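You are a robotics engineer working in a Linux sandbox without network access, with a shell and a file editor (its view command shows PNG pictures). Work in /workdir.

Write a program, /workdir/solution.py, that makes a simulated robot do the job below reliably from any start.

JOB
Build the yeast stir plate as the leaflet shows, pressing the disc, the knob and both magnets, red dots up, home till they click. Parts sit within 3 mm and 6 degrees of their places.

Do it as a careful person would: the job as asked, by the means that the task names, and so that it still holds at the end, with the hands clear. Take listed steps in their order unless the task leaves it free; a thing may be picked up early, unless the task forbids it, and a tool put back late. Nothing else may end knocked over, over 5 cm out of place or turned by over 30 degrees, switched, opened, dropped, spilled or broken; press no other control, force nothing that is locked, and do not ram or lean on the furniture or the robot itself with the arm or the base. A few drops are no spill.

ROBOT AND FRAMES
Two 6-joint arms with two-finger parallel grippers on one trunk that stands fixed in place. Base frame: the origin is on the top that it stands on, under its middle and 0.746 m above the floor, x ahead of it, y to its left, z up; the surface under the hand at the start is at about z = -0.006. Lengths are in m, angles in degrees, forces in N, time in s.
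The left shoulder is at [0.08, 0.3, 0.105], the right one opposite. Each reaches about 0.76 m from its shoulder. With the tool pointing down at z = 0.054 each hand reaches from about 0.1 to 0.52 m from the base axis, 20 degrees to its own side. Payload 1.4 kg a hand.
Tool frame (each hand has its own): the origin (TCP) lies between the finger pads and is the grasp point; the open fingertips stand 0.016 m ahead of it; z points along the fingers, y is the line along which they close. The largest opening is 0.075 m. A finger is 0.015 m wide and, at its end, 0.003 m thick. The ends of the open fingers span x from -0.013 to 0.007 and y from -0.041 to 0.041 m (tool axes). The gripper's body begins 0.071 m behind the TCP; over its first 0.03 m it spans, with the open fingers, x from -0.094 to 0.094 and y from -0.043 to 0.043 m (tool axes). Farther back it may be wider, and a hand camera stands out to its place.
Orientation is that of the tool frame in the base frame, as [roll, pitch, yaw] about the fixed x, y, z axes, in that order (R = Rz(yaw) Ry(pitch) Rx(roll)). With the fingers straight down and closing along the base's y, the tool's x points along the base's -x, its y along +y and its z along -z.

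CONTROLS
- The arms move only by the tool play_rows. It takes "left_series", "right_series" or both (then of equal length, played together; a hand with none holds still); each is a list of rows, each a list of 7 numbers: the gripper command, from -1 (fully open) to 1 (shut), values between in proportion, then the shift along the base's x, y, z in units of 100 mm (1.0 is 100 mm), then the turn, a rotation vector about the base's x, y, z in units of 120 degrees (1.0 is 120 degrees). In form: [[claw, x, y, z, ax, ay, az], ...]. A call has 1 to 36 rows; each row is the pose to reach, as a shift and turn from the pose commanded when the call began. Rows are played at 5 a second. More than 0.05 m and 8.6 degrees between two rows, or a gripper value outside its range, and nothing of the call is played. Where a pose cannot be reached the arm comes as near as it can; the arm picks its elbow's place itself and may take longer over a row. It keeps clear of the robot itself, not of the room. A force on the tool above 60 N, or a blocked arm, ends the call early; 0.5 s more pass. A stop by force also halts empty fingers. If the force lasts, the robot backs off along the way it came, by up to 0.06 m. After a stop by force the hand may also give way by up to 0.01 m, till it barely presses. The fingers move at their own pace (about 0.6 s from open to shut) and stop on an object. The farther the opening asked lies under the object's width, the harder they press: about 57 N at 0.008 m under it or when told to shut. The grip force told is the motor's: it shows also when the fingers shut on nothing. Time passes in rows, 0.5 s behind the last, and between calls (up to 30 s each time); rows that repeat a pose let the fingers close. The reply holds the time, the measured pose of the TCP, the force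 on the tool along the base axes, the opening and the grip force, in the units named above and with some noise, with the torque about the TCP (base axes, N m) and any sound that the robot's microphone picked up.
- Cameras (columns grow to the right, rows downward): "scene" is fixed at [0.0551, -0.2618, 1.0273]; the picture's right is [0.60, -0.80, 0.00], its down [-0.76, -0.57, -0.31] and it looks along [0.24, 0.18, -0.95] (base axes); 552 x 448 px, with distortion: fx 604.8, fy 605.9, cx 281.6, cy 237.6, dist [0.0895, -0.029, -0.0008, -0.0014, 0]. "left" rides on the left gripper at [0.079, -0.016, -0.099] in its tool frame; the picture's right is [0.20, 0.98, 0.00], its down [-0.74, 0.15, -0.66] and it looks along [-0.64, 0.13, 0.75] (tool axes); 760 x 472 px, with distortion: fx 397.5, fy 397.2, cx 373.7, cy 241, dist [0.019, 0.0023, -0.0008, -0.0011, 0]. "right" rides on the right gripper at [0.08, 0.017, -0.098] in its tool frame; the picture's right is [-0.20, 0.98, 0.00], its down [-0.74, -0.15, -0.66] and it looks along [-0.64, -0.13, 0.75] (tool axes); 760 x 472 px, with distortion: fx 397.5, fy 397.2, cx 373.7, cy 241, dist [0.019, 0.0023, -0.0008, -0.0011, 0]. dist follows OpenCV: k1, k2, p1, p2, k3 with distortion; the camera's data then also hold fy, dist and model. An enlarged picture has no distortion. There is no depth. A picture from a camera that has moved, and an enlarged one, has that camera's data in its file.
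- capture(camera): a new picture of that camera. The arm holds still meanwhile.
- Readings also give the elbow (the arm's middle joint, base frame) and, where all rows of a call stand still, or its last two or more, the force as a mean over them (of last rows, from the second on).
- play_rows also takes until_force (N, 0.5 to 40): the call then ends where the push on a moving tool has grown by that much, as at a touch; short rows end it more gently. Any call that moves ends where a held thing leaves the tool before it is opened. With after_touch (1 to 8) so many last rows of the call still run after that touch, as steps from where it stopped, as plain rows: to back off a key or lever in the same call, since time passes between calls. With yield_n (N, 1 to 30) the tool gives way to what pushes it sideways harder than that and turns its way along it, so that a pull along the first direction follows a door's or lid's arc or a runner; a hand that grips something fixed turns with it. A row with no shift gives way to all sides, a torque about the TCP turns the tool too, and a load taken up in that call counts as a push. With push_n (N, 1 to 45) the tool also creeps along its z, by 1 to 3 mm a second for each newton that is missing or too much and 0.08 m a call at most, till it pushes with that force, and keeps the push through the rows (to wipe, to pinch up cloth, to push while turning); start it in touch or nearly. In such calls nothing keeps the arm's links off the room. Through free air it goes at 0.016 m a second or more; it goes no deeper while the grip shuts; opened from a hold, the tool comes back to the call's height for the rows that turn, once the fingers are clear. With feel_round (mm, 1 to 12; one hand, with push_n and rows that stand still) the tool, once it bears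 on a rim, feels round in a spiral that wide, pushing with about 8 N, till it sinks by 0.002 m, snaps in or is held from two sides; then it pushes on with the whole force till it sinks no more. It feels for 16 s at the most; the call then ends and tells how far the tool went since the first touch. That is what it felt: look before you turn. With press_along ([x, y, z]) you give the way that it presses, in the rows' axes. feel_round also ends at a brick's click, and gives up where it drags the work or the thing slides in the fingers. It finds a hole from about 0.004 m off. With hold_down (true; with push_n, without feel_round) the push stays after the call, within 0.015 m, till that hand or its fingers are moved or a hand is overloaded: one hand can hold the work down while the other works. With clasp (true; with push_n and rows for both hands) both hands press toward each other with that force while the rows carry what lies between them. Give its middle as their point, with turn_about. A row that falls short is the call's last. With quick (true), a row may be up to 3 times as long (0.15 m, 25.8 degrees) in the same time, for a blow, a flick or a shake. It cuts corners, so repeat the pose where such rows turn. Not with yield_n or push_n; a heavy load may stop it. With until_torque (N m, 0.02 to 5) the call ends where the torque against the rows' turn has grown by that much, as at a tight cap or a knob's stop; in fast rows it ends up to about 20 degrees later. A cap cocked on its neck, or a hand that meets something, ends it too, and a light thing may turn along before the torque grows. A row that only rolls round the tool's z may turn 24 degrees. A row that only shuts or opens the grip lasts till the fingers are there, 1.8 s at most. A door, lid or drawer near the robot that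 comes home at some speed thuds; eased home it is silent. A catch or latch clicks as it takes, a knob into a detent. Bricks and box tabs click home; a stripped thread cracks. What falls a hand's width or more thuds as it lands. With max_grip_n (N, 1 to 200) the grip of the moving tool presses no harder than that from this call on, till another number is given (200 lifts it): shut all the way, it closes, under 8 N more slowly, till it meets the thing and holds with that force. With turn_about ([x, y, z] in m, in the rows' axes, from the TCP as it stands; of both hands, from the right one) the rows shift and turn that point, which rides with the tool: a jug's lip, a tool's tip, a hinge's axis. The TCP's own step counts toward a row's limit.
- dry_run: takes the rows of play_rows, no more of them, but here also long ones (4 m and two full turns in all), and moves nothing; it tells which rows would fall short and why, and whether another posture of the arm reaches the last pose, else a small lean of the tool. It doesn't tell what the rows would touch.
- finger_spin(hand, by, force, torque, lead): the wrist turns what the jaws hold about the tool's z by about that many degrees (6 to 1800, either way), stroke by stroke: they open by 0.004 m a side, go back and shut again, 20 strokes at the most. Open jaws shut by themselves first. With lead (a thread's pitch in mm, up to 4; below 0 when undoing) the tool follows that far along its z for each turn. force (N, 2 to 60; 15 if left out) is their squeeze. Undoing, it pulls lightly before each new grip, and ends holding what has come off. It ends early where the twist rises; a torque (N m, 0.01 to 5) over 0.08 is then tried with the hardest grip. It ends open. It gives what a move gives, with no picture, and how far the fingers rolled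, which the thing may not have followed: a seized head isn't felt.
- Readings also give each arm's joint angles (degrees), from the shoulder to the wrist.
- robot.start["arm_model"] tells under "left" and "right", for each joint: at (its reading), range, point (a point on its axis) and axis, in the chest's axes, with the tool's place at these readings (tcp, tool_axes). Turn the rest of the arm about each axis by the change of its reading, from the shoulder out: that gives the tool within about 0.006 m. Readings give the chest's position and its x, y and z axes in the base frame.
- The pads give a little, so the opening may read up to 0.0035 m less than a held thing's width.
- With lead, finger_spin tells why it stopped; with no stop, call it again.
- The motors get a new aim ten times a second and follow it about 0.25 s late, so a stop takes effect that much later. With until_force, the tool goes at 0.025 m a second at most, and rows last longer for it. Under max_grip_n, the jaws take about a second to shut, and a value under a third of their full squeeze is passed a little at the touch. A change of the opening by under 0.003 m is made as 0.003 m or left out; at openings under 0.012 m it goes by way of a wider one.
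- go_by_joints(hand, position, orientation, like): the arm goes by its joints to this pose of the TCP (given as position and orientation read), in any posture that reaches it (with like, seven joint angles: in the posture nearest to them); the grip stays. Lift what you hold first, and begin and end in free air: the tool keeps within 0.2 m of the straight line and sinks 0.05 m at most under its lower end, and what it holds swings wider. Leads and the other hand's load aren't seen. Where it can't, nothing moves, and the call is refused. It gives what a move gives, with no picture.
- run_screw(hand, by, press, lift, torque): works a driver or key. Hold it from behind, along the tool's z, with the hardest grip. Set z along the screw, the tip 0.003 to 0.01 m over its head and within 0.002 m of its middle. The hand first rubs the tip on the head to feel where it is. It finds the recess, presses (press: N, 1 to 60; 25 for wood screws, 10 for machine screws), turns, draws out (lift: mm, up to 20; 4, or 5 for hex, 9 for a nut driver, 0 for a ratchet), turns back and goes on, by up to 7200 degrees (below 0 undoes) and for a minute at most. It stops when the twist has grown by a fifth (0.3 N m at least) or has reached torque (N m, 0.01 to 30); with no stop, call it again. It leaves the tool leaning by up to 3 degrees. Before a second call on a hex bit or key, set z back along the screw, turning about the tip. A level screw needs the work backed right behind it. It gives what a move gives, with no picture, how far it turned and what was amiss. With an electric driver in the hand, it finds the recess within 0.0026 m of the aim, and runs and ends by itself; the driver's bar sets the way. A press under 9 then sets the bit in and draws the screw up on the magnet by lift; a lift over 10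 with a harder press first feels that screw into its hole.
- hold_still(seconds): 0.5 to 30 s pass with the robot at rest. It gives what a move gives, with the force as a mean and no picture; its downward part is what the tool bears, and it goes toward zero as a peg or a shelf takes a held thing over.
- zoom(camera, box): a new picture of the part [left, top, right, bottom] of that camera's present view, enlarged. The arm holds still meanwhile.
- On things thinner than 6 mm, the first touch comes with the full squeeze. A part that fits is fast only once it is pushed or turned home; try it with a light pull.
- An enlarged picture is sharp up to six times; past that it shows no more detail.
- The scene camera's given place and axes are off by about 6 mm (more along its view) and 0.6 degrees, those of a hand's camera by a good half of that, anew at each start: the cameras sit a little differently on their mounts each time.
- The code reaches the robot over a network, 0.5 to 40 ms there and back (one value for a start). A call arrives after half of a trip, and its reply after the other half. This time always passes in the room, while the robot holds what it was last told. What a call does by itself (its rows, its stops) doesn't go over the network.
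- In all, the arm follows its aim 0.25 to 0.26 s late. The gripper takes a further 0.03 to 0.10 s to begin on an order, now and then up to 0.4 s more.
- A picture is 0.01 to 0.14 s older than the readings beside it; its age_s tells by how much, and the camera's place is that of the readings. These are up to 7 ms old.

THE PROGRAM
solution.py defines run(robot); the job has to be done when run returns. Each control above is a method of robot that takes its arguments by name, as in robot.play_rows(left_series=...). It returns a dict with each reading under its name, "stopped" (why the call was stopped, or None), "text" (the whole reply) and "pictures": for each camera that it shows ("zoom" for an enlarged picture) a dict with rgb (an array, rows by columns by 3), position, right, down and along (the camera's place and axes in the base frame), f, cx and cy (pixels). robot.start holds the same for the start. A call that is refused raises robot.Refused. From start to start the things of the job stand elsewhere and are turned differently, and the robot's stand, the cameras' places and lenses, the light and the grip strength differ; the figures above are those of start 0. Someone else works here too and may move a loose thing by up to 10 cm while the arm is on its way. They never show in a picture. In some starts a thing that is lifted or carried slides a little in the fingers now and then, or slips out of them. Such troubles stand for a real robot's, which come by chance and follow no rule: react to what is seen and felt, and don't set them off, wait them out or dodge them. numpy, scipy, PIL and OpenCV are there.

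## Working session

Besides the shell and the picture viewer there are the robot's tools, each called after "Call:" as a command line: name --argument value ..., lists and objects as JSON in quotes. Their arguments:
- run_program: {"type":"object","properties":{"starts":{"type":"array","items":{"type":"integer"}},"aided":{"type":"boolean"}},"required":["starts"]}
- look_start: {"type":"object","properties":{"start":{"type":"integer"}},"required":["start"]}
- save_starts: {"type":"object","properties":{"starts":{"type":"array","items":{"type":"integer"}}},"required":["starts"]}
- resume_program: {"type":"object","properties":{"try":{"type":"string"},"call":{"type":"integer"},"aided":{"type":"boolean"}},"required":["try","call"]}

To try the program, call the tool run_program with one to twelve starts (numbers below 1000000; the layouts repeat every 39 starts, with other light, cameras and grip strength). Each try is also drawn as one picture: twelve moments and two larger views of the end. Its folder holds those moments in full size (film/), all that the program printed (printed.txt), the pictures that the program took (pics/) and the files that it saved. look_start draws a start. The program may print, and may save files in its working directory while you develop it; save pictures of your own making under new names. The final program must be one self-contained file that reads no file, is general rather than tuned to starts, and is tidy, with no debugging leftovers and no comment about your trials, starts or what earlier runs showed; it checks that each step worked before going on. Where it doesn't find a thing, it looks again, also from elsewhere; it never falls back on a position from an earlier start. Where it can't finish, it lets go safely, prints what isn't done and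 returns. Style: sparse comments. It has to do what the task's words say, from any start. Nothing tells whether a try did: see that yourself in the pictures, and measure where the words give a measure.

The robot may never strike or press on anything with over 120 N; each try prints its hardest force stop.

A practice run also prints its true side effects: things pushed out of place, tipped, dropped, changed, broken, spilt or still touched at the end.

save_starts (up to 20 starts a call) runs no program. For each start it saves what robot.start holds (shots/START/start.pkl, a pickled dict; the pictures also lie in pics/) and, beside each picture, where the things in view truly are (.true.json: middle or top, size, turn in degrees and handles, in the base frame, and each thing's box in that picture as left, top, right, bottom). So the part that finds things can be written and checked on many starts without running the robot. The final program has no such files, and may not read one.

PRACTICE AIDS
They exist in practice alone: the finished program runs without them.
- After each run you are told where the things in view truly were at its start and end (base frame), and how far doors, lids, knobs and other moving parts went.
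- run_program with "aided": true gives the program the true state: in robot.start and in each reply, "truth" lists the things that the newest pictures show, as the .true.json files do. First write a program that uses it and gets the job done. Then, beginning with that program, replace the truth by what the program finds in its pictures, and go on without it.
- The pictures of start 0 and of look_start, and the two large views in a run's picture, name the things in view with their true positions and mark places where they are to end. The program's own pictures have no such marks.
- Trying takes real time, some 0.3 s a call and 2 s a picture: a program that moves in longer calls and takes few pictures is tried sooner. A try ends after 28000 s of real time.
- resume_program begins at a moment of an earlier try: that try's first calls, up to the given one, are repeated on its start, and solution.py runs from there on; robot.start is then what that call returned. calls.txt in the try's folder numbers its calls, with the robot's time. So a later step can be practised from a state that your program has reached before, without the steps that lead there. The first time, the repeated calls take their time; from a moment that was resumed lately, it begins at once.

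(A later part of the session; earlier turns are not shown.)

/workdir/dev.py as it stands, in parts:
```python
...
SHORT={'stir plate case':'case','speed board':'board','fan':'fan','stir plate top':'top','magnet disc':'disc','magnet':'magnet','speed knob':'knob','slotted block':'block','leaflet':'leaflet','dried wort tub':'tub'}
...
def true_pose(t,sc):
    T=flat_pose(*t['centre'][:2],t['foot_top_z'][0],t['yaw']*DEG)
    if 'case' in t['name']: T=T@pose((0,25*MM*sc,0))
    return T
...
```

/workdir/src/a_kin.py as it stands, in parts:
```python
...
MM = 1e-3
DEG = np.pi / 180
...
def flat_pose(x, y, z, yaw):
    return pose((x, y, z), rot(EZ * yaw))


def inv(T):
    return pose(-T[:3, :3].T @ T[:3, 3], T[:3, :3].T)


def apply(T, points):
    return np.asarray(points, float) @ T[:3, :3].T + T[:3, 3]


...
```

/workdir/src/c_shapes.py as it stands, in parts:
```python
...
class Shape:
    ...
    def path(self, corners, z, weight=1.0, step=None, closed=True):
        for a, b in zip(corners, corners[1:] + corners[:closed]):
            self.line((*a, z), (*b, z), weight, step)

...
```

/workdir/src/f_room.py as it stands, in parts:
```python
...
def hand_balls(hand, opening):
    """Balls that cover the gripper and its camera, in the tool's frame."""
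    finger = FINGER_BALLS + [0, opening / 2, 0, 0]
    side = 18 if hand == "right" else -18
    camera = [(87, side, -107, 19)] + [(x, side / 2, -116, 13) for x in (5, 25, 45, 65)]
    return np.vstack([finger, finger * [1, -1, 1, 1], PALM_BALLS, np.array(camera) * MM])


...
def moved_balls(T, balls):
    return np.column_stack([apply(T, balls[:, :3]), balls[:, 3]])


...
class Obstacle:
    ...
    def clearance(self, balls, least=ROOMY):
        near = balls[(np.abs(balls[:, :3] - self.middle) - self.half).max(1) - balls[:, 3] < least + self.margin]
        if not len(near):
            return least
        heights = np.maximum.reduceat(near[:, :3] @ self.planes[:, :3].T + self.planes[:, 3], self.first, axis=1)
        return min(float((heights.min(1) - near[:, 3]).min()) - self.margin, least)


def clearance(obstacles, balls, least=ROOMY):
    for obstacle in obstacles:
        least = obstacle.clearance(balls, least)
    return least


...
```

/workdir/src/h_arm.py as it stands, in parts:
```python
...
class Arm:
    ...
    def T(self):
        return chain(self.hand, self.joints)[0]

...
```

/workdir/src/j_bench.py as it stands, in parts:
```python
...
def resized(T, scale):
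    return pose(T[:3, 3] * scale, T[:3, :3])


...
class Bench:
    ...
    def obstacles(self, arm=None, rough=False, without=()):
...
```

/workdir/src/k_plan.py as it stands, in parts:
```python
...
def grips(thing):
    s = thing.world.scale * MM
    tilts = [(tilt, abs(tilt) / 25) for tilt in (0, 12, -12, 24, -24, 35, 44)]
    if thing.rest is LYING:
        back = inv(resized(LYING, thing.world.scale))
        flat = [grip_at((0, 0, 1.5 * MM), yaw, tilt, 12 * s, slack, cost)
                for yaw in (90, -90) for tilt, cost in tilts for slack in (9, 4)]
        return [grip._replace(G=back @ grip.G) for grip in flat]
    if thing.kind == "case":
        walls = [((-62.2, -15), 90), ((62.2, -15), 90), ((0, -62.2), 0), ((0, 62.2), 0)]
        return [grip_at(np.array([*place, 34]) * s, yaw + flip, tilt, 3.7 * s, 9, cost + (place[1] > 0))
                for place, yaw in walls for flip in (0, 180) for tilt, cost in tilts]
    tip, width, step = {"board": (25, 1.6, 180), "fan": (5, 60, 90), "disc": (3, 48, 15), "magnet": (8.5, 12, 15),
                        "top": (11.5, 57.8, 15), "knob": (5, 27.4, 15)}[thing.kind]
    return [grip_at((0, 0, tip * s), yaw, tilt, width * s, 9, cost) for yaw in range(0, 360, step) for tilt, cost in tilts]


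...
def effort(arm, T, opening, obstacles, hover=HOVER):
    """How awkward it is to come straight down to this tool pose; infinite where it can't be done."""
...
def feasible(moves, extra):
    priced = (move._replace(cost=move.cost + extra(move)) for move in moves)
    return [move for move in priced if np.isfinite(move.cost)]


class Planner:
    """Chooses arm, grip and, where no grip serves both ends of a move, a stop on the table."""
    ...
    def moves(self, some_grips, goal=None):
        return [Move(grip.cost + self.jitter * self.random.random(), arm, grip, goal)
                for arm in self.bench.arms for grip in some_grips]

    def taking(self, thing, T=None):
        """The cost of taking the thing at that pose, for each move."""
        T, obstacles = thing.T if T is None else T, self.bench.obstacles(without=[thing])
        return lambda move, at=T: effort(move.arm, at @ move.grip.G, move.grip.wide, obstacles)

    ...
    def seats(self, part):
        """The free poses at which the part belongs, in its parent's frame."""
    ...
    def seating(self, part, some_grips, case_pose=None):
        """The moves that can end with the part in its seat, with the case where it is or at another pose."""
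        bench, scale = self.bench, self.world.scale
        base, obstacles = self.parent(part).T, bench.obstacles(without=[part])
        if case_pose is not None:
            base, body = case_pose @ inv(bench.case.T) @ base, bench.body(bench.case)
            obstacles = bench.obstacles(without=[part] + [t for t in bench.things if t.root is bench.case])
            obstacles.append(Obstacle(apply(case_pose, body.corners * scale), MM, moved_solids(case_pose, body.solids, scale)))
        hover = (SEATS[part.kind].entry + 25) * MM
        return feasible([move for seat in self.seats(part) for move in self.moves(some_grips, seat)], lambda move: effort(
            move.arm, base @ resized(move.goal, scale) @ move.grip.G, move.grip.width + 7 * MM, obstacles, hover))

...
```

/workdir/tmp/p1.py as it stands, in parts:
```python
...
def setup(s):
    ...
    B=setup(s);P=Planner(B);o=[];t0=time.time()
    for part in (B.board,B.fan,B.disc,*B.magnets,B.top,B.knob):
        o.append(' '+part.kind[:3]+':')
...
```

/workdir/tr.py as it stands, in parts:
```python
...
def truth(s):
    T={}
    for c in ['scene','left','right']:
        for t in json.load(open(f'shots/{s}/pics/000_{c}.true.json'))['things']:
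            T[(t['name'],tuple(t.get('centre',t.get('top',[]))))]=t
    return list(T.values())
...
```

```bash
cd /workdir && cat src/i_spot.py src/g_leaflet.py src/x_dev.py; cat dev.py tr.py ds.py mont.py
```

```text
# ----------------------------------------------------- spotting the things

def stitched(tiles):
    """Joins enlarged pictures of one camera into one."""
    f = float(np.mean([tile["f"] for tile in tiles]))
    spans = np.array([(np.array([(0, 0), tile["rgb"].shape[1::-1]]) - (tile["cx"], tile["cy"])) * f / tile["f"]
                      for tile in tiles])
    origin = spans[:, 0].min(0)
    size = tuple(int(v) for v in spans[:, 1].max(0) - origin)
    total = np.zeros((size[1], size[0], 4), np.float32)
    for tile, span in zip(tiles, spans):
        k = f / tile["f"]
        weight = np.minimum.outer(*(np.minimum(np.arange(n) + 1, n - np.arange(n)) for n in tile["rgb"].shape[:2]))
        layer = (np.dstack([tile["rgb"], np.ones_like(weight)]) * weight[..., None]).astype(np.float32)
        total += cv2.warpAffine(layer, np.column_stack([k * np.eye(2), span[0] - origin + (k - 1) / 2]), size)
    rgb = total[..., :3] / np.maximum(total[..., 3:], 1e-3)
    return {**tiles[0], "rgb": rgb.round(), "f": f, "cx": -origin[0], "cy": -origin[1]}


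def log_colours(rgb):
    """Red and blue against green, and lightness."""
    tone = np.log(rgb.astype(np.float32) + 8)
    return np.stack([tone[..., 0] - tone[..., 1], tone[..., 2] - tone[..., 1], tone.mean(-1)], -1)


def ramp(x, zero, one):
    return np.clip((x - zero) / (one - zero), 0, 1).astype(np.float32)


def sample(image, uv):
    return cv2.remap(image, uv.astype(np.float32), None, cv2.INTER_LINEAR)


def table_grid(step, z):
    x, y = np.meshgrid(np.arange(0.02, 0.9, step), np.arange(-0.7, 0.7, step), indexing="ij")
    return np.stack([x, y, np.full_like(x, z)], -1)


class Palette:
    """What paper and the table's wood look like in one camera."""

    def __init__(self):
        self.paper, self.wood, self.paper_seen = np.array([0.06, -0.11]), None, 2000

    def learn(self, view, mask, leaflet, table):
        colours = log_colours(view.rgb)
        printed = 1 - open_mask(view, [leaflet])
        paper = colours[cv2.erode(mask & printed, np.ones((25, 25))) > 0]
        if len(paper) > self.paper_seen:
            self.paper_seen = len(paper)
            self.paper = np.median(paper[paper[:, 2] >= np.median(paper[:, 2]), :2], axis=0)
        points = table_grid(0.01, table)[5:50, 25:-25]
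        uv = view.project(points)
        bare = (sample(mask & (1 - printed), uv) > 0) & ((points - view.T[:3, 3]) @ view.T[:3, 2] > 0.05)
        if bare.sum() > 150:
            wood = sample(colours, uv)[bare]
            warmth = wood[:, 0] - wood[:, 1]
            self.wood = np.median(wood[warmth >= np.percentile(warmth, 35)], axis=0)

    def cues(self, view):
        """How much each pixel looks like each of the kit's colours, from 0 to 1."""
        colours = log_colours(cv2.GaussianBlur(view.rgb, (0, 0), 1))
        wood = np.array([*(self.paper + [0.22, -0.35]), np.median(colours[..., 2])]) if self.wood is None else self.wood
        tint, wood_tint = colours[..., :2] - self.paper.astype(np.float32), wood[:2] - self.paper
        red, blue, light = tint[..., 0], tint[..., 1], colours[..., 2] - wood[2]
        green = ramp(red, -0.03, -0.15) * ramp(blue, -0.1, -0.22)
        grey = ramp(tint @ wood_tint / max(wood_tint @ wood_tint, 0.03), 0.72, 0.42) * (1 - green)
        return {"green": green, "grey": grey, "slate": grey * ramp(light, 0.5, 0.3), "white": grey * ramp(light, -0.1, 0.2),
                "black": ramp(light, -0.25, -0.55) * (1 - green), "red": ramp(red + 0.4 * blue, 0.4, 0.6),
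                "orange": ramp(red - wood_tint[0], 0.08, 0.18) * ramp(red - blue, 0.55, 0.75),
                "redness": red + 0.4 * blue}


def blobs(view, cue, mask, z, core, ring, fill=1.0, most=3):
    """Places at the height z where a colour fills a disc and keeps out of a ring round it; radii in mm."""
    step = np.clip(core / 5, 2, 8)
    points = table_grid(step * MM, z)
    uv, rays = view.project(points), points - view.T[:3, 3]
    valid = sample(mask, uv) * (rays @ view.T[:3, 2] > 0.05) * (unit(rays)[..., 2] < -0.2).astype(np.float32)
    shown = sample(cv2.blur(cue, (3, 3)), uv) * valid
    reach = int(ring[1] / step) + 1
    radius = step * np.hypot(*np.mgrid[-reach:reach + 1, -reach:reach + 1])
    disc, band = (kernel / kernel.sum() for kernel in (radius <= core, (radius >= ring[0]) & (radius <= ring[1])))
    inside = cv2.filter2D(shown, -1, disc) / np.maximum(cv2.filter2D(valid, -1, disc), 0.7) / fill
    around = cv2.filter2D(1.5 * shown / fill + 0.5 * (1 - valid), -1, band)
    score = cv2.GaussianBlur(inside - around, (0, 0), 0.4 * core / step)
    found = []
    while len(found) < most and score.max() > 0.15:
        peak = np.unravel_index(score.argmax(), score.shape)
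        found.append((float(score[peak]), points[peak]))
        score[np.linalg.norm(points - points[peak], axis=2) < ring[0] * MM] = 0
    return found


def sight(view, shape, guess, scale, spread, blockers, radius=None, turns=None):
    """Searches round a guessed pose with that covariance and fits the shape there."""
    ray = guess[:3, 3] - view.T[:3, 3]
    across = unit(np.cross(ray, view.T[:3, 1]))
    axes = np.column_stack([across, np.cross(unit(ray), across), unit(ray)])
    doubts = np.sqrt(np.diag(axes.T @ spread[:3, :3] @ axes))
    size = np.ptp(shape.corners, axis=0).max()
    radius = radius or float(np.clip(3 * doubts[:2].max(), 5 * MM, 60 * MM))
    grid = max(radius / 9, 1.5 * MM, size / 40 if turns is not None else 0)
    depth_step = 2.5 * norm(ray) * grid / size
    depths = min(int(2 * min(doubts[2], np.sqrt(spread[2, 2]) / max(-axes[2, 2], 0.3)) / depth_step + 0.5), 3)
    shifts = level_shifts(radius, grid, np.arange(-depths, depths + 1) * depth_step) @ axes.T
    if turns is None:
        turn_step = 3 * grid / size
        count = min(int(2.5 * np.sqrt(spread[5, 5]) / turn_step + 0.5), 5)
        turns = np.arange(-count, count + 1) * turn_step
    poses = [pose(guess[:3, 3], rot(EZ * turn) @ guess[:3, :3]) for turn in turns]
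    stiffness = leeway(1000, 180)
    stiffness[:6, :6] += np.linalg.inv(spread) / 2
    best = Fit(guess, scale)
    for k, start in enumerate([guess] + search_shape(view, shape, poses, scale, shifts, grid, blockers)):
        reaches = (1.5 * grid / MM, grid / MM, 1.5, 1) if grid > 2 * MM else (2.5, 1.5, 1)
        fit = fit_shape([view], shape, start, scale, stiffness, blockers, reaches, guess)
        if fit.score > best.score + 0.015 * (k > 0) and fit.count > 0.7 * best.count:
            best = fit
    return best


def painted_share(view, cue, shape, fit, blockers):
    """How much of the shape's paint, where it is in sight, has that colour."""
    points = shape.paint[~hidden(shape.solids, shape.paint, apply(inv(fit.T), view.T[:3, 3]) / fit.scale)]
    points = apply(fit.T, points * fit.scale)
    uv = view.project(points)
    uv = uv[view.inside(uv) & ~hidden(list(blockers), points, view.T[:3, 3])]
    return float(sample(cue, uv[None]).mean()) if len(uv) > 2 else 0.0


def magnet_looks(view, T, scale, uv):
    """For each pixel, whether a magnet there mirrors the room (not the table) and whether it shows its dot."""
    back = inv(T)
    eye, up = apply(back, view.T[:3, 3]) / scale, back[:3, 2]
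    rays = unit(view.local_rays(uv) @ (back @ view.T)[:3, :3].T)
    a, b = (rays[..., :2] ** 2).sum(-1) + 1e-12, rays[..., :2] @ eye[:2]
    root = b * b - a * (eye[:2] @ eye[:2] - MAGNET_RADIUS ** 2)
    hit = eye + rays * ((-b - np.sqrt(np.maximum(root, 0))) / a)[..., None]
    normal = unit(hit * [1, 1, 0])
    mirrored = (rays - 2 * (rays * normal).sum(-1, keepdims=True) * normal) @ up
    grey = (root > 0) * (np.abs(hit[..., 2] - MAGNET_HEIGHT / 2) < 7.2 * MM) * ramp(mirrored, -0.15, 0.15)
    end = MAGNET_HEIGHT * (eye[2] > 0)
    on_end = np.linalg.norm(eye[:2] + rays[..., :2] * ((end - eye[2]) / (rays[..., 2:] + 1e-12)), axis=-1)
    if eye[2] < 0 and up[2] < -0.7:
        grey = np.maximum(grey, on_end < MAGNET_RADIUS)
    return np.stack([grey, (on_end < DOT_RADIUS) & (eye[2] > MAGNET_HEIGHT)], -1).astype(np.float32)


def match_magnet(view, cues, mask, poses, scale, radius, weights=(1, 2)):
    """Matches each pose near its place; returns scores, and the rays to where the magnet's middle is seen."""
    middles = [apply(T, EZ * scale * MAGNET_HEIGHT / 2) for T in poses]
    cell = max(radius / 50, 0.25 * MM)
    pitch = view.focal[0] * cell / ((middles[0] - view.T[:3, 3]) @ view.T[:3, 2])
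    inner, outer = int(13 * MM / cell), int((13 * MM + radius) / cell)
    centre = view.project(middles[0])
    patch, area = (pitch * np.mgrid[-n:n + 1, -n:n + 1][::-1].transpose(1, 2, 0) for n in (inner, outer))
    valid = sample(mask, centre + area).astype(np.float32)
    redness = sample(cues["redness"], centre + area) * valid
    peak = max(float(cv2.blur(redness, (5, 5)).max()), 0.55)
    level = (peak + min(float(np.percentile(redness, 85)), peak - 0.2)) / 2
    seen = np.dstack([sample(cues["grey"], centre + area), ramp(redness, level - 0.06, level + 0.06)])
    weight = valid[..., None] * np.float32(weights)
    window = np.dstack([np.linalg.norm(patch, axis=2) <= pitch * inner] * 2).astype(np.float32)
    present = cv2.matchTemplate(seen * weight, window, cv2.TM_CCORR)
    results = []
    for T, middle in zip(poses, middles):
        looks = cv2.GaussianBlur(magnet_looks(view, T, scale, view.project(middle) + patch), (0, 0), 0.8)
        shared, expected = (cv2.matchTemplate(image, looks, cv2.TM_CCORR) for image in (seen * weight, weight))
        score = cv2.GaussianBlur(2 * shared / (expected + present + 6 * (MM / cell) ** 2), (0, 0), 0.7)
        _, top, _, (u, v) = cv2.minMaxLoc(score)
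        near = np.maximum(score - 0.97 * top, 0) * (np.hypot(*(np.indices(score.shape) - np.array([v, u])[:, None, None])) < 6)
        v, u = ndimage.center_of_mass(near) if near.sum() > 0 else (v, u)
        uv = centre + pitch * (np.array([u, v]) - outer + inner)
        results.append((top, unit(view.T[:3, :3] @ view.local_rays(uv))))
    return results


# ------------------------------------------------------------- the leaflet

LEAFLET_PRINT = np.array([[int(c) for c in row] for row in """
    87778777888789999999 88888798988999899998 89898899989989898888 98449987999635785256 96359865697535765356
    98589666696666865567 79997799988999699999 96568997899788899999 75445886788646789999 65445875887656689989
    87778888887766888888 89997778888887668888 89985668888887668888 89963488888887458888 88887688877777557777
    """.split()], float)
LEAFLET_RUN, LEAFLET_RISE, LEAFLET_DEPTH = 0.39, 0.61, 0.458


def open_mask(view, hulls):
    """Pixels that none of the hulls, each given by its corners, covers."""
    mask = np.ones(view.rgb.shape[:2], np.uint8)
    for corners in hulls:
        ahead = corners[(corners - view.T[:3, 3]) @ view.T[:3, 2] > 0.01]
        if len(ahead) > 2:
            cv2.fillConvexPoly(mask, cv2.convexHull(view.project(ahead).astype(np.int32)), 0)
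    return mask


def leaflet_corners(x, y, yaw, width):
    profile = ((0, -0.05), (0, 0.02), (LEAFLET_RUN, LEAFLET_RISE + 0.02), (LEAFLET_DEPTH, LEAFLET_RISE),
               (LEAFLET_DEPTH, -0.05))
    return apply(flat_pose(x, y, 0, yaw), width * np.array([(a, *p) for a in (-0.5, 0.5) for p in profile]))


def find_leaflet(view, mask, table):
    """Middle of the lower edge (x, y), yaw and width of the leaflet, and how well its print matches."""
    shades = np.pad(LEAFLET_PRINT, ((0, 1), (1, 1)), constant_values=3)
    rows, columns = np.indices(shades.shape).reshape(2, -1)
    used = (rows > 8) | (columns % 21 > 0)
    up, shades = 1 - (rows[used] + 0.5) / 15, shades.ravel()[used]
    face = np.column_stack([(columns[used] - 10.5) / 20, up * LEAFLET_RUN, up * LEAFLET_RISE])
    paper = view.rgb.min(2).astype(np.float32)
    per_m = view.focal[0] / norm(view.T[:3, 3] - [0.58, 0, 0.1])

    def match(image, places, yaw, width):
        local = apply(inv(view.T) @ flat_pose(0, 0, table, yaw), face * width) + (places @ view.T[:2, :3])[:, None]
        sampled = cv2.remap(image, view.pixels(local.astype(np.float32)).astype(np.float32), None, cv2.INTER_LINEAR)
        seen, weight = sampled[..., 0], sampled[..., 1]
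        count = weight.sum(1, keepdims=True) + 1e-6
        a, b = (v - (v * weight).sum(1, keepdims=True) / count for v in (seen, shades))
        spread = np.sqrt(((a * a + 30) * weight).sum(1) * (b * b * weight).sum(1)) + 1e-6
        return (a * b * weight).sum(1) / spread * np.minimum(count[:, 0] / 150, 1) ** 0.5

    coarse, fine = (np.dstack([cv2.GaussianBlur(paper, (0, 0), blur * per_m), mask]) for blur in (9 * MM, 5 * MM))
    places = level_shifts(0.5, 0.018)[:, :2] * [1, 1.1] + [0.45, 0]
    places = places[(places[:, 0] > 0.2) & (places[:, 0] < 0.8)]
    guesses = []
    for yaw in np.radians(np.arange(-210, 31, 6)):
        scores = match(coarse, places, yaw, 0.415)
        guesses.append((scores.max(), *places[scores.argmax()], yaw, 0.415))

    def misfit(v):
        return -match(fine, v[None, :2], v[2], v[3])[0] + 10 * (v[3] - 0.415) ** 2

    steps = np.vstack([np.zeros(4), np.diag([0.01, 0.01, 0.05, 0.015])])
    best = min((optimize.minimize(misfit, guess[1:], method="Nelder-Mead", options=dict(
        initial_simplex=guess[1:] + steps, xatol=1e-3, fatol=1e-3)) for guess in sorted(guesses)[-6:]),
        key=lambda result: result.fun)
    return best.x, -best.fun


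import os, pickle, traceback
np.set_printoptions(precision=2, suppress=True, linewidth=200)
DBG = {"out": None, "n": 0, "truth": None, "clock": 0, "calls": 0, "pics": 0, "save": True}
SHORTN = {'stir plate case': 'case', 'speed board': 'board', 'fan': 'fan', 'stir plate top': 'top', 'magnet disc': 'disc', 'magnet': 'magnet', 'speed knob': 'knob', 'slotted block': 'block'}
def dbg(*a):
    if DBG["out"] is None: DBG["out"] = open("out.txt", "w")
    print("%d|%.0f" % (DBG["calls"], DBG["clock"]), *[round(float(x), 3) if isinstance(x, (float, np.floating)) else x for x in a], file=DBG["out"], flush=True)
def dbg_reply(r):
    DBG["clock"] = r["clock"]
    x = [l[:260] for l in r['text'].split('\n') if not l.startswith(('left_', 'right_', 'left joints', 'right joints', 'chest', 'clock', 'stops so far', 'hardest'))]
    if x: dbg("  TEXT", x)
def dbg_draw(view, name, points, corners, size=420):
    if not DBG["save"]: return ""
    im = (255 * (view.rgb[..., ::-1] / 255.) ** 0.65).astype(np.uint8)
    uv = np.clip(view.project(corners), 0, view.size)
    c = (uv.min(0) + uv.max(0)) / 2; h = max(np.ptp(uv, axis=0).max() * 0.6, 10); k = size / (2 * h)
    im = cv2.warpAffine(im, np.array([[k, 0, -k * (c[0] - h)], [0, k, -k * (c[1] - h)]]), (size, size))
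    for u in (view.project(points) - c + h) * k:
        cv2.circle(im, (int(u[0] * 16), int(u[1] * 16)), 10, (0, 255, 0), -1, cv2.LINE_AA, 4)
    DBG["n"] += 1
    cv2.imwrite("f%03d_%s.jpg" % (DBG["n"], name), im)
    return "f%03d" % DBG["n"]
def dbg_fit(bench, view, thing, fit, blockers, *more):
    shape = bench.body(thing)
    n = dbg_draw(view, thing.kind, visible_edges(view, shape, fit.T, fit.scale, blockers)[0], apply(fit.T, shape.corners * fit.scale))
    dbg("  fit", n, thing.kind, "%.2f n%d" % (fit.score, fit.count), *more)
def dbg_magnet(bench, view, middle, scores, k, T, ray):
    m = apply(T, EZ * bench.world.scale * MAGNET_HEIGHT / 2)
    T = shifted(T, view.T[:3, 3] + ray * norm(m - view.T[:3, 3]) - m)
    n = dbg_draw(view, "magnet", apply(T, SHAPES["magnet"].corners * bench.world.scale), middle + box_corners(-1, 1, -1, 1, 0, 0) * 0.02, 260)
    dbg("  magnet", n, middle[:2], "k", k, "%.2f rival %.2f lying %.2f up %.2f" % (scores[k], scores[(k + 18) % 36], scores[:36].max(), scores[36]))
def true_T(t, sc):
    T = flat_pose(*t['centre'][:2], t['foot_top_z'][0], t['yaw'] * DEG)
    return T @ pose((0, 25 * MM * sc, 0)) if 'case' in t['name'] else T
def dbg_state(bench):
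    o = []
    for t in bench.things:
        if not t.on_table: o.append(t.kind + ":-"); continue
        c = [x for x in DBG["truth"] or [] if SHORTN.get(x["name"]) == t.kind]
        if not c: o.append(t.kind + "?" * t.missing + "@%d,%d" % tuple(t.middle()[:2] / MM)); continue
        x = min(c, key=lambda x: norm(x["centre"] - t.middle()))
        per = {"fan": 90, "top": 90, "disc": 180, "block": 180, "knob": 1e-9}.get(t.kind, 360)
        o.append("%s%s(%.0f,%.0f,%.0f)" % (t.kind, "?" * t.missing, *(t.middle() - x["centre"])[:2] / MM, wrap(yaw_of(t.T) / DEG - x["yaw"], per)))
    dbg("  state s=%.3f z=%.1f" % (bench.world.scale, bench.world.table / MM), *o)
def dbg_truth(bench, kind=None, fresh=True):
    if not DBG["truth"]: return
    if fresh: bench.robot.hold_still(seconds=0.5)
    c = [x for x in DBG["truth"] if "case" in x["name"]]
    if not c: return
    C = true_T(c[0], bench.world.scale); o = []
    for x in DBG["truth"]:
        k = SHORTN.get(x["name"]); p = apply(inv(C), x["centre"]) / bench.world.scale
        if k and k != "case" and (kind == k or kind is None) and norm(p[:2]) < 0.12:
            o.append("%s(%.1f,%.1f z%.1f yaw%.0f tilt%d)" % (k, *p[:2] / MM, (x["foot_top_z"][0] - C[2, 3]) / MM / bench.world.scale, wrap(x["yaw"] - c[0]["yaw"], 360), x["tilt"]))
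    dbg("  TRUTH", *o)
class Spy:
    def __init__(s, r):
        s.r = r; s.start = r.start; s.Refused = r.Refused; DBG["truth"] = r.start.get("truth")
    def __getattr__(s, name):
        def call(**kw):
            out = getattr(s.r, name)(**kw); DBG["calls"] += 1
            if out.get("truth"): DBG["truth"] = out["truth"]
            return out
        return call
if "run" in globals():
    _run = run
    def run(robot):
        t = time.process_time()
        try: _run(Spy(robot))
        except Exception:
            dbg(traceback.format_exc()); raise
        dbg("END cpu", time.process_time() - t)
import sys,glob,pickle,os
import numpy as np, cv2
from mont import mont
np.set_printoptions(precision=2,suppress=True,linewidth=170)
for f in sorted(glob.glob('/workdir/src/[a-w]_*.py')): exec(compile(open(f).read(),f,'exec'))
exec(compile(open('/workdir/src/x_dev.py').read(),'x_dev','exec')); DBG['out']=sys.stdout; DBG['save']=False
def draw(view,items,blockers=(),crop=None,size=None,gamma=0.65):
    """items: (shape,T,scale). crop=True: around the first item"""
    im=(255*(view.rgb[...,::-1]/255.)**gamma).astype(np.uint8)
    x0=y0=0;k=1.0
    if crop:
        uv=view.project(apply(items[0][1],items[0][0].corners*items[0][2]))
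        uv=np.clip(uv,0,view.size)
        c=(uv.min(0)+uv.max(0))/2;h=max((uv.max(0)-uv.min(0)).max()/2*crop,10)
        x0,y0=c-h;k=size/(2*h)
        im=cv2.warpAffine(im,np.array([[k,0,-k*x0],[0,k,-k*y0]]),(size,size),flags=cv2.INTER_CUBIC)
    im=np.ascontiguousarray(im)
    for j,(shape,T,scale) in enumerate(items):
        p=visible_edges(view,shape,T,scale,blockers)[0]
        for u in (view.project(p)-[x0,y0])*k:
            cv2.circle(im,(int(u[0]*16),int(u[1]*16)),11,[(0,255,0),(0,255,255),(255,0,255),(255,255,0)][j%4],-1,cv2.LINE_AA,4)
    return im
def readT(r,h): return pose(r[h+'_position'],Rotation.from_euler('xyz',r[h+'_orientation'],degrees=True).as_matrix())
SHORT={'stir plate case':'case','speed board':'board','fan':'fan','stir plate top':'top','magnet disc':'disc','magnet':'magnet','speed knob':'knob','slotted block':'block','leaflet':'leaflet','dried wort tub':'tub'}
def true_scale(tr):
    v=[];
    for t in tr:
        n=SHORT.get(t['name'])
        for i,d in {'case':[(0,128),(1,178),(2,50)],'fan':[(0,60)],'board':[(0,56),(2,36)],'block':[(0,80),(1,44)],'top':[(0,128)]}.get(n,[]):
            v.append(((t['size'][i]*1000-.5)/d,(t['size'][i]*1000+.5)/d))
    v=np.array(v); return (v[:,0].max()+v[:,1].min())/2
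def true_pose(t,sc):
    T=flat_pose(*t['centre'][:2],t['foot_top_z'][0],t['yaw']*DEG)
    if 'case' in t['name']: T=T@pose((0,25*MM*sc,0))
    return T
def fingers(T,w):
    out=[]
    for a in(-1,1):
        out.append(hull_planes(np.array([(x,a*(w/2*1000+y),z) for x,y,z in[(8,-1,17),(-6,-1,17),(8,4,17),(-6,4,17),(8,-1,-70),(-88,-1,-70),(8,30,-70),(-88,30,-70),(8,30,-40),(-88,30,-40),(-88,-1,-40)]])*MM,3*MM))
    out.append(hull_planes(np.array([(x,y,z) for x in(-90,9) for y in (-50,50) for z in(-42,-90)])*MM,2*MM))
    return moved_solids(T,out)
import json,glob,pickle
def truth(s):
    T={}
    for c in ['scene','left','right']:
        for t in json.load(open(f'shots/{s}/pics/000_{c}.true.json'))['things']:
            T[(t['name'],tuple(t.get('centre',t.get('top',[]))))]=t
    return list(T.values())
if __name__=='__main__':
    import collections,os
    D=collections.defaultdict(list)
    for s in sorted(map(int,os.listdir('shots'))):
        for t in truth(s): D[t['name']].append((s,t))
    for n,l in D.items():
        print(n)
        for s,t in l: print('  ',s,t.get('centre'),t['size'],t['yaw'],t['tilt'],t['foot_top_z'])
from dev import *
import tr
def load(d):
    start,P,parked,hand,leaf=pickle.load(open(d+'/log.pkl','rb'))
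    s=int(d.split('start')[1]);W=World(start)
    out=[]
    for src,p,r in [('scene',stitched(P),parked)]+hand:
        V=W.view(src,p);V.reply=r;out.append(V)
    return s,W,out,leaf,tr.truth(s%39)
DIRS=sorted(glob.glob('/workdir/runs/01[12]_*'))
import sys, cv2, numpy as np
def mont(ims, cols, out, labels=None, scale=1.0):
    ims=[cv2.resize(i,None,fx=scale,fy=scale,interpolation=cv2.INTER_AREA if scale<1 else cv2.INTER_CUBIC) if scale!=1 else i.copy() for i in ims]
    h=max(i.shape[0] for i in ims); w=max(i.shape[1] for i in ims)
    rows=(len(ims)+cols-1)//cols
    M=np.zeros((rows*h,cols*w,3),np.uint8)
    for k,i in enumerate(ims):
        if labels: 
            cv2.putText(i,labels[k],(3,14),0,0.5,(0,0,0),3); cv2.putText(i,labels[k],(3,14),0,0.5,(0,255,255),1)
        M[k//cols*h:k//cols*h+i.shape[0],k%cols*w:k%cols*w+i.shape[1]]=i
    cv2.imwrite(out,M)
if __name__=='__main__':
    out,cols,scale=sys.argv[1],int(sys.argv[2]),float(sys.argv[3])
    fs=sys.argv[4:]
    mont([cv2.imread(f) for f in fs],cols,out,['/'.join(f.split('/')[-3::2]) for f in fs],scale)
```

```bash
cd /workdir; cat src/x_exp.py
```

```text
import pickle
LOG=[]
class A:
    def __init__(s,robot,hand):
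        s.r=robot;s.h=hand;s.last=robot.start;s.claw=-1
        s.cmd=s.T()
    def T(s):
        return pose(s.last[s.h+'_position'],Rotation.from_euler('xyz',s.last[s.h+'_orientation'],degrees=True).as_matrix())
    def q(s): return joints_from_reading(s.h,s.last[s.h+'_joint angles'])
    def rows(s,Ts,claw=None,**kw):
        if claw is not None: s.claw=claw
        rows=[]
        for T in Ts:
            d,w=gap(s.cmd,T); rows.append([s.claw,*map(float,d*10),*map(float,w/(120*DEG))])
        r=s.r.play_rows(**{s.h+'_series':rows},**kw)
        s.last=r; s.cmd=Ts[-1]
        LOG.append(('move',s.h,s.cmd,{k:v for k,v in r.items() if k!='pictures'}))
        if r['stopped']: print('STOP',r['stopped'])
        return r
    def line(s,T,step=0.03,ang=7,hold=1,**kw):
        d,w=gap(s.cmd,T); n=int(max(norm(d)/step,norm(w)/(ang*DEG)))+1
        Ts=[blend(s.cmd,T,(i+1)/n) for i in range(n)]+[T]*hold
        for i in range(0,len(Ts),36): r=s.rows(Ts[i:i+36],**kw)
        return r
    def err(s):
        d,w=gap(s.cmd,s.T()); return np.round(d*1000,1),np.round(w/DEG,1)
    def pic(s,tag,cam=None,box=None):
        cam=cam or s.h
        r=s.r.capture(camera=cam) if box is None else s.r.zoom(camera=cam,box=box)
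        p=list(r['pictures'].values())[0]
        LOG.append(('pic',tag,cam,p,{k:v for k,v in s.last.items() if k!='pictures'},{k:v for k,v in r.items() if k!='pictures'}))
        return r
def save():
    pickle.dump(LOG,open('log.pkl','wb'))
def jmove(s,T,hold=1,**kw):
    q0=solve_joints(s.h,s.cmd);q1=solve_joints(s.h,T)
    if joint_margin(q1)<0:
        print('unreachable',None if q1 is None else np.degrees(q1).round()); return False
    n=1
    while True:
        Ts=[chain(s.h,q0+(q1-q0)*(i/n))[0] for i in range(n+1)]
        g=[gap(a,b) for a,b in zip(Ts,Ts[1:])]
        if max(norm(d) for d,w in g)<0.04 and max(norm(w) for d,w in g)<8*DEG: break
        n+=1
    Ts=Ts[1:]+[T]*hold
    for i in range(0,len(Ts),36): s.rows(Ts[i:i+36],**kw)
    return True
A.go=jmove
def zoomat(s,tag,cam,V,p,half):
    c=V.project(np.array(p)); h=half*V.size[1]/V.size[0]
    c=np.clip(c,[half,h],V.size-[half,h])
    return s.pic(tag,cam,[float(c[0]-half),float(c[1]-h),float(c[0]+half),float(c[1]+h)])
def aim(S,p,yaw,tilt,d,lean=0):
    R=pointing_down(yaw*DEG,tilt*DEG)@rot(EX*lean*DEG)
    cam=np.array([0.08,0.017 if S.h=='right' else -0.017,-0.099]); ray=unit(np.array([0.012,0,0.016])-cam)
    return pose(np.array(p)-R@(cam+ray*d),R)
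def fingers(T,w):
    out=[]
    for a in(-1,1):
        out.append(hull_planes(np.array([(x,a*(w/2*1000+y),z) for x,y,z in[(8,-1,17),(-6,-1,17),(8,4,17),(-6,4,17),(8,-1,-70),(-88,-1,-70),(8,30,-70),(-88,30,-70),(8,30,-40),(-88,30,-40),(-88,-1,-40)]])*MM,3*MM))
    out.append(hull_planes(np.array([(x,y,z) for x in(-90,9) for y in (-50,50) for z in(-42,-90)])*MM,2*MM))
    return moved_solids(T,out)
```

View /workdir/start0/pics/000_scene.png

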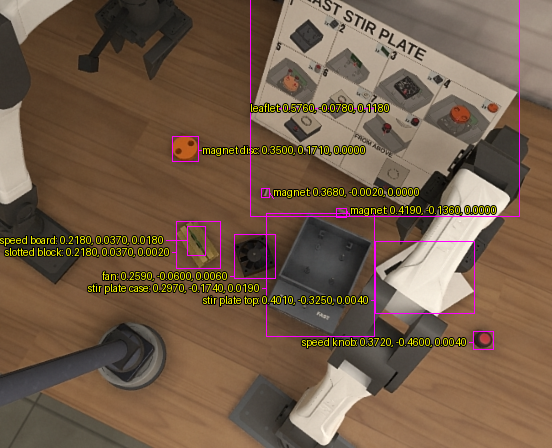

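```bash
cd /workdir && export OMP_NUM_THREADS=1 OPENBLAS_NUM_THREADS=1 && cat > tmp/p2.py <<'E'
import sys; sys.path.insert(0,'/workdir'); sys.path.insert(0,'/workdir/tmp')
from p1 import *
for s in map(int,sys.argv[1:]):
    B=setup(s);P=Planner(B);part=B.board
    print('start',s,'scale',B.world.scale)
    G=grips(part);tk=P.taking(part)
    seat=B.case.T@resized(P.seats(part)[0],B.world.scale);ob=B.obstacles(without=[part])
    for a in B.arms:
        print(a.hand,'take',[round(tk(Move(0,a,g,None)),1) for g in G])
        print(a.hand,'seat',[round(effort(a,seat@g.G,g.width+7*MM,ob),1) for g in G])
    print('clear',[round(1000*clearance(ob,moved_balls(seat@g.G,hand_balls('left',g.width+7*MM))),1) for g in G])
    print('case',len(feasible(P.moves(grips(B.case)),P.taking(B.case))))
E
python tmp/p2.py 0 2 4 5
```

```text
start 0 scale 0.9689255617977528
left take [0.0, 0.0, 0.3, 0.0, inf, 0.0, 0.0, inf, inf, inf, inf, 0.5, inf, inf]
left seat [inf, inf, inf, inf, inf, inf, inf, inf, inf, inf, inf, inf, inf, inf]
right take [inf, inf, inf, inf, inf, inf, inf, 0.2, 0.0, inf, 0.0, inf, 0.0, 0.0]
right seat [inf, inf, inf, inf, inf, inf, inf, inf, inf, inf, inf, inf, inf, inf]
clear [-0.3, -0.3, -1.4, -0.3, -3.1, -2.0, -2.6, -0.3, -0.3, -1.4, -0.3, -3.1, -2.0, -2.6]
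case 45
start 2 scale 0.947923981741573
left take [0.5, 0.0, inf, 0.0, inf, 0.0, 0.0, inf, inf, inf, inf, 0.7, inf, inf]
left seat [inf, inf, inf, inf, inf, inf, inf, inf, inf, inf, inf, inf, inf, inf]
right take [inf, inf, inf, inf, inf, inf, inf, inf, inf, inf, 0.0, inf, 0.0, 0.0]
right seat [inf, inf, inf, inf, inf, inf, inf, inf, inf, inf, inf, inf, inf, inf]
clear [-0.6, -0.6, -1.0, -0.6, -2.8, -1.6, -2.8, -0.6, -0.6, -1.0, -0.6, -2.8, -10.8, -16.0]
case 61
start 4 scale 0.9673295454545454
left take [0.3, 0.0, inf, 0.0, inf, 0.0, 0.0, inf, inf, 0.6, inf, 0.4, inf, inf]
left seat [inf, inf, inf, inf, inf, inf, inf, inf, inf, inf, inf, inf, inf, inf]
right take [inf, inf, inf, inf, inf, inf, inf, inf, 0.2, inf, 0.0, inf, 0.0, 0.0]
right seat [inf, inf, inf, inf, inf, inf, inf, inf, inf, inf, inf, inf, inf, inf]
clear [-0.3, -0.3, -1.4, -0.3, -3.0, -2.0, -2.6, -0.3, -0.3, -1.4, -0.3, -3.0, -2.0, -2.6]
case 50
start 5 scale 0.951123595505618
left take [inf, inf, inf, 0.1, inf, 0.0, 0.0, inf, inf, inf, inf, inf, inf, inf]
left seat [inf, inf, inf, inf, inf, inf, inf, inf, inf, inf, inf, inf, inf, inf]
right take [0.4, 0.8, 0.0, inf, 0.0, inf, inf, 0.5, 0.0, inf, 0.0, inf, 0.0, 0.0]
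right seat [inf, inf, inf, inf, inf, inf, inf, inf, inf, inf, inf, inf, inf, inf]
clear [-0.5, -0.5, -1.1, -0.5, -2.8, -1.7, -2.8, -0.5, -0.5, -1.1, -0.5, -2.8, -1.7, -2.8]
case 42
```

```bash
cd /workdir && export OMP_NUM_THREADS=1 OPENBLAS_NUM_THREADS=1 && sed -i 's/{"board": (25, 1.6, 180)/{"board": (27, 1.6, 180)/; s/move.grip.width + 7 \* MM, obstacles, hover/move.grip.width + 5 * MM, obstacles, hover/' src/k_plan.py && sed -i "s/^    for part in (B.board,B.fan,B.disc,\*B.magnets,B.top,B.knob):/&\n        if not part.on_table: continue/" tmp/p1.py && (python tmp/p1.py 0 2 4 5 6 8 > tmp/o1.txt 2>&1 & python tmp/p1.py 9 13 14 16 18 19 > tmp/o2.txt 2>&1; wait; cat tmp/o1.txt tmp/o2.txt)
```

```text
0  boa:r1.6 fan:r0.7 dis:l2.1 mag:mvr3.1,upr2.6,r1.2 mag:upl1.5,r1.2 top:r0.0 kno:r0.7 6
2  boa:CASEl3.4(51mm,0),r2.4 fan:r0.7 dis:l1.1 mag:FAIL mag:upl1.8,l1.2 top:r0.0 kno:r0.9 6
4  boa:CASEr3.3(32mm,0),l2.3 fan:r1.2 dis:r1.6 mag:mvr0.4,upr1.4,r1.2 mag:upl2.8,l2.1 top:r0.0 kno:r0.4 8
5  boa:r1.7 fan:l1.9 dis:r1.2 mag:mvl0.4,upl1.5,r1.2 mag:upl1.5,r1.2 top:r0.0 kno:r0.4 7
6  boa:CASEr7.1(14mm,-160),l3.5 fan:r0.8 dis:r1.1 mag:upl2.0,r1.2 mag:mvl1.5,upl2.0,r1.2 top:r1.8 kno:FAIL 10
8  boa:noCASE,FAIL fan:FAIL dis:l1.1 mag:mvl1.8,upr2.2,l1.2 mag:mvl0.9,upl1.9,l1.2 top:l0.0 kno:l0.8 17
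9  boa:CASEr2.6(44mm,20),r1.7 fan:r1.2 dis:r1.2 mag:upl2.0,r1.2 mag:mvr3.2,upr1.5,r1.2 top:r0.1 kno:r1.4 6
13  boa:r1.6 fan:r0.8 dis:r1.1 mag:mvl0.6,upr2.0,r1.2 mag:mvl1.0,upr2.3,r1.6 top:FAIL kno:r1.4 7
14  boa:r1.5 fan:l0.7 dis:l1.1 mag:mvr1.1,upl1.4,l1.2 mag:upl1.9,r1.2 top:r0.0 7
16  boa:r1.9 fan:l1.7 dis:r1.1 mag:upr2.6,r1.2 mag:mvl0.6,upr1.7,r1.3 top:r0.0 kno:r0.8 7
18  boa:CASEl4.4(280mm,20),l1.5 fan:l0.9 dis:l1.1 mag:upr2.5,l2.1 mag:upr2.4,l1.2 top:FAIL kno:FAIL 5
19  boa:CASEr2.3(32mm,0),r1.3 fan:r0.8 dis:r1.1 mag:mvl0.4,upl1.7,r1.4 mag:upl2.9,r2.0 top:r0.0 kno:r0.9 7
```

```bash
cd /workdir && ls runs | tail -30 | tr '\n' ' '; ls runs/011_*0/ runs/011_*0/pics 2>/dev/null | head -50; python mont.py tmp/m.jpg 2 0.8 start0/pics/000_right.png start0/pics/000_left.png
```

```text
001_start0 003_start0 004_start8 005_start0 005_start1 006_start2 006_start7 007_start1 008_start0 008_start5 008_start6 008_start8 010_start1 010_start40 011_start43 011_start46 011_start49 011_start6 011_start8 011_start9 012_start1 012_start17 012_start2 012_start40 012_start5 012_start51 012_start56 
```

View /workdir/tmp/m.jpg

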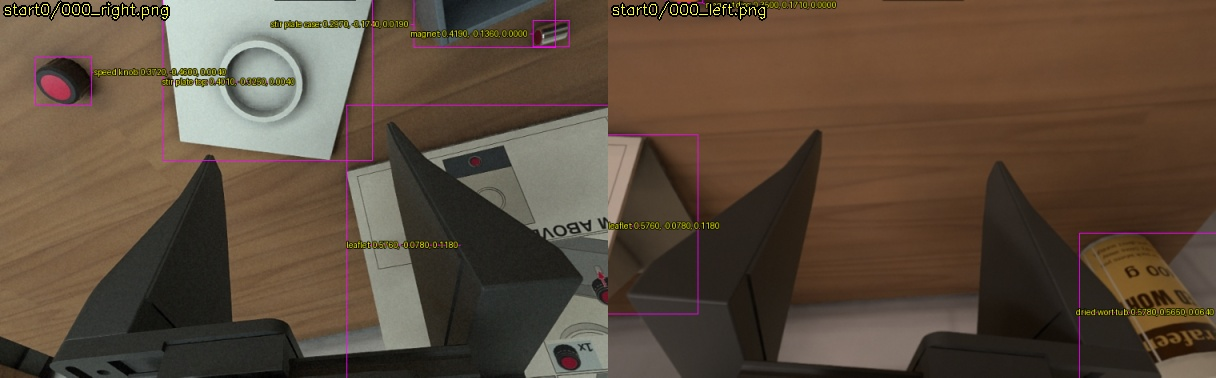

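```bash
cd /workdir && export OMP_NUM_THREADS=1 && cat > tmp/q1.py <<'E'
import sys; sys.path.insert(0,'/workdir')
from dev import *
import tr, collections
D=collections.defaultdict(list)
for s in range(20):
    T=tr.truth(s)+tr.truth(s+39)
    L=[t for t in T if t['name']=='leaflet'][0];F=flat_pose(*apply(true_pose(L,1),(0,-L['size'][1]/2,0))[:2],0,L['yaw']*DEG)
    seen=set()
    for t in T:
        k=(t['name'],tuple(np.round(t['centre'],2)[:2]))
        if k in seen: continue
        seen.add(k)
        D[t['name']].append((s,*(apply(inv(F),t['centre'])[:2]*100).round().astype(int).tolist(),) + ((t['size'],) if SHORT.get(t['name']) in (None,'tub') else ()))
    D['base'].append((s,*(apply(inv(F),(0,0,0))[:2]*100).round().astype(int).tolist(),L['yaw']))
for k,v in D.items():
    if k!='leaflet': print(k,*v)
E
python tmp/q1.py | sed 's/, /,/g'
```

```text
stir plate case (0,8,-20) (1,10,-27) (2,4,-32) (3,-4,-35) (4,6,-25) (5,14,-21) (6,11,-33) (7,-5,-25) (8,-19,-35) (9,4,-14) (10,-10,-21) (11,-3,-28) (12,12,-24) (13,-11,-35) (14,0,-34) (15,-6,-33) (16,4,-30) (17,7,-19) (18,-9,-17) (19,1,-23)
speed board (0,-14,-26) (1,-9,-23) (2,-6,-14) (3,-21,-20) (4,-16,-15) (5,3,-9) (6,-5,-15) (7,-22,-19) (8,-21,-10) (9,-8,-28) (10,-24,-23) (11,-19,-16) (12,3,-11) (13,-22,-22) (14,-8,-16) (15,-13,-14) (16,-1,-8) (17,-11,-8) (18,-24,-21) (19,-15,-17)
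fan (0,-4,-23) (1,-7,-35) (2,14,-12) (3,-35,-27) (4,-7,-8) (5,-25,-18) (6,-22,-27) (7,-30,-6) (8,-37,-29) (9,-16,-12) (10,-48,-23) (11,-32,-27) (12,-23,-35) (13,-41,-29) (14,-14,-40) (15,-1,-8) (16,-18,-14) (17,-10,-37) (18,-27,-35) (19,-16,-28)
stir plate top (0,23,-10) (1,39,-16) (2,27,-35) (3,19,-30) (4,29,-17) (5,40,-14) (6,17,-11) (7,35,-16) (8,10,-33) (9,20,-34) (10,12,-26) (11,19,-16) (12,31,-16) (13,15,-19) (14,19,-19) (15,18,-24) (16,25,-32) (17,28,-21) (18,10,-35) (19,22,-21)
magnet disc (0,-26,-12) (1,-15,-11) (2,-16,-36) (3,-40,-11) (4,-28,-28) (5,-14,-28) (6,-9,-27) (7,-36,-20) (8,-3,-15) (9,-25,-14) (10,-38,-22) (11,-2,-8) (12,-16,-10) (13,-28,-41) (14,-24,-21) (15,-27,-24) (16,-19,-27) (17,-21,-11) (18,-35,-13) (19,-34,-27)
magnet (0,5,-7) (0,-9,-11) (1,21,-14) (1,-22,-19) (2,-19,-43) (2,-21,-24) (3,-1,-11) (3,-19,-13) (4,-7,-23) (4,-22,-5) (5,-1,-23) (5,-6,-35) (6,-19,-15) (6,-4,-32) (7,-12,-41) (7,-24,-12) (8,-22,-17) (8,-15,-16) (9,-24,-23) (9,-18,-3) (10,-21,-6) (10,-27,-15) (11,-14,-25) (11,-22,-9) (12,-15,-17) (12,-7,-13) (13,-33,-9) (13,-14,-15) (14,-15,-8) (14,-26,-31) (15,-20,-28) (15,-4,-15) (16,0,-13) (16,-10,-17) (17,-27,-37) (17,-29,-10) (18,-11,-31) (18,-37,-37) (19,-16,-5) (19,-39,-8)
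speed knob (0,37,-14) (1,31,-26) (2,29,-15) (3,16,-18) (4,5,-10) (5,39,-3) (6,40,-17) (7,8,-18) (8,-4,-24) (9,24,-16) (10,29,-23) (11,34,-23) (12,48,-28) (13,-3,-22) (15,25,-3) (16,34,-8) (17,26,-2) (18,15,-22) (19,13,-8)
dried wort tub (0,-64,14,[0.075,0.072,0.139]) (1,-63,16,[0.07,0.066,0.161]) (5,-60,12,[0.067,0.063,0.144]) (10,-73,27,[0.069,0.066,0.145]) (11,-74,10,[0.07,0.067,0.15]) (12,-61,14,[0.075,0.071,0.149]) (14,-69,8,[0.077,0.073,0.141]) (15,-63,24,[0.074,0.07,0.142]) (16,-57,21,[0.077,0.073,0.153]) (17,-62,21,[0.076,0.072,0.161]) (19,-72,32,[0.072,0.068,0.151])
slotted block (0,-14,-26) (1,-9,-23) (2,-6,-14) (3,-21,-20) (4,-16,-15) (5,3,-9) (6,-5,-15) (7,-22,-19) (8,-21,-10) (9,-8,-28) (10,-24,-23) (11,-19,-16) (12,3,-11) (13,-22,-22) (14,-8,-16) (15,-13,-14) (16,-1,-8) (17,-11,-8) (18,-24,-21) (19,-15,-17)
base (0,-12,-48,-86.0) (1,-9,-53,-82.0) (2,1,-55,-90.0) (3,-7,-53,-87.0) (4,-13,-53,-88.0) (5,0,-52,-98.0) (6,-37,-35,-22.0) (7,-10,-53,-72.0) (8,38,-33,-143.0) (9,-39,-30,-36.0) (10,-29,-44,-77.0) (11,-14,-54,-88.0) (12,-5,-52,-82.0) (13,-55,-25,-7.0) (14,-4,-53,-110.0) (15,-8,-49,-90.0) (16,-12,-54,-83.0) (17,-13,-49,-79.0) (18,-58,-25,1.0) (19,-28,-43,-70.0)
```

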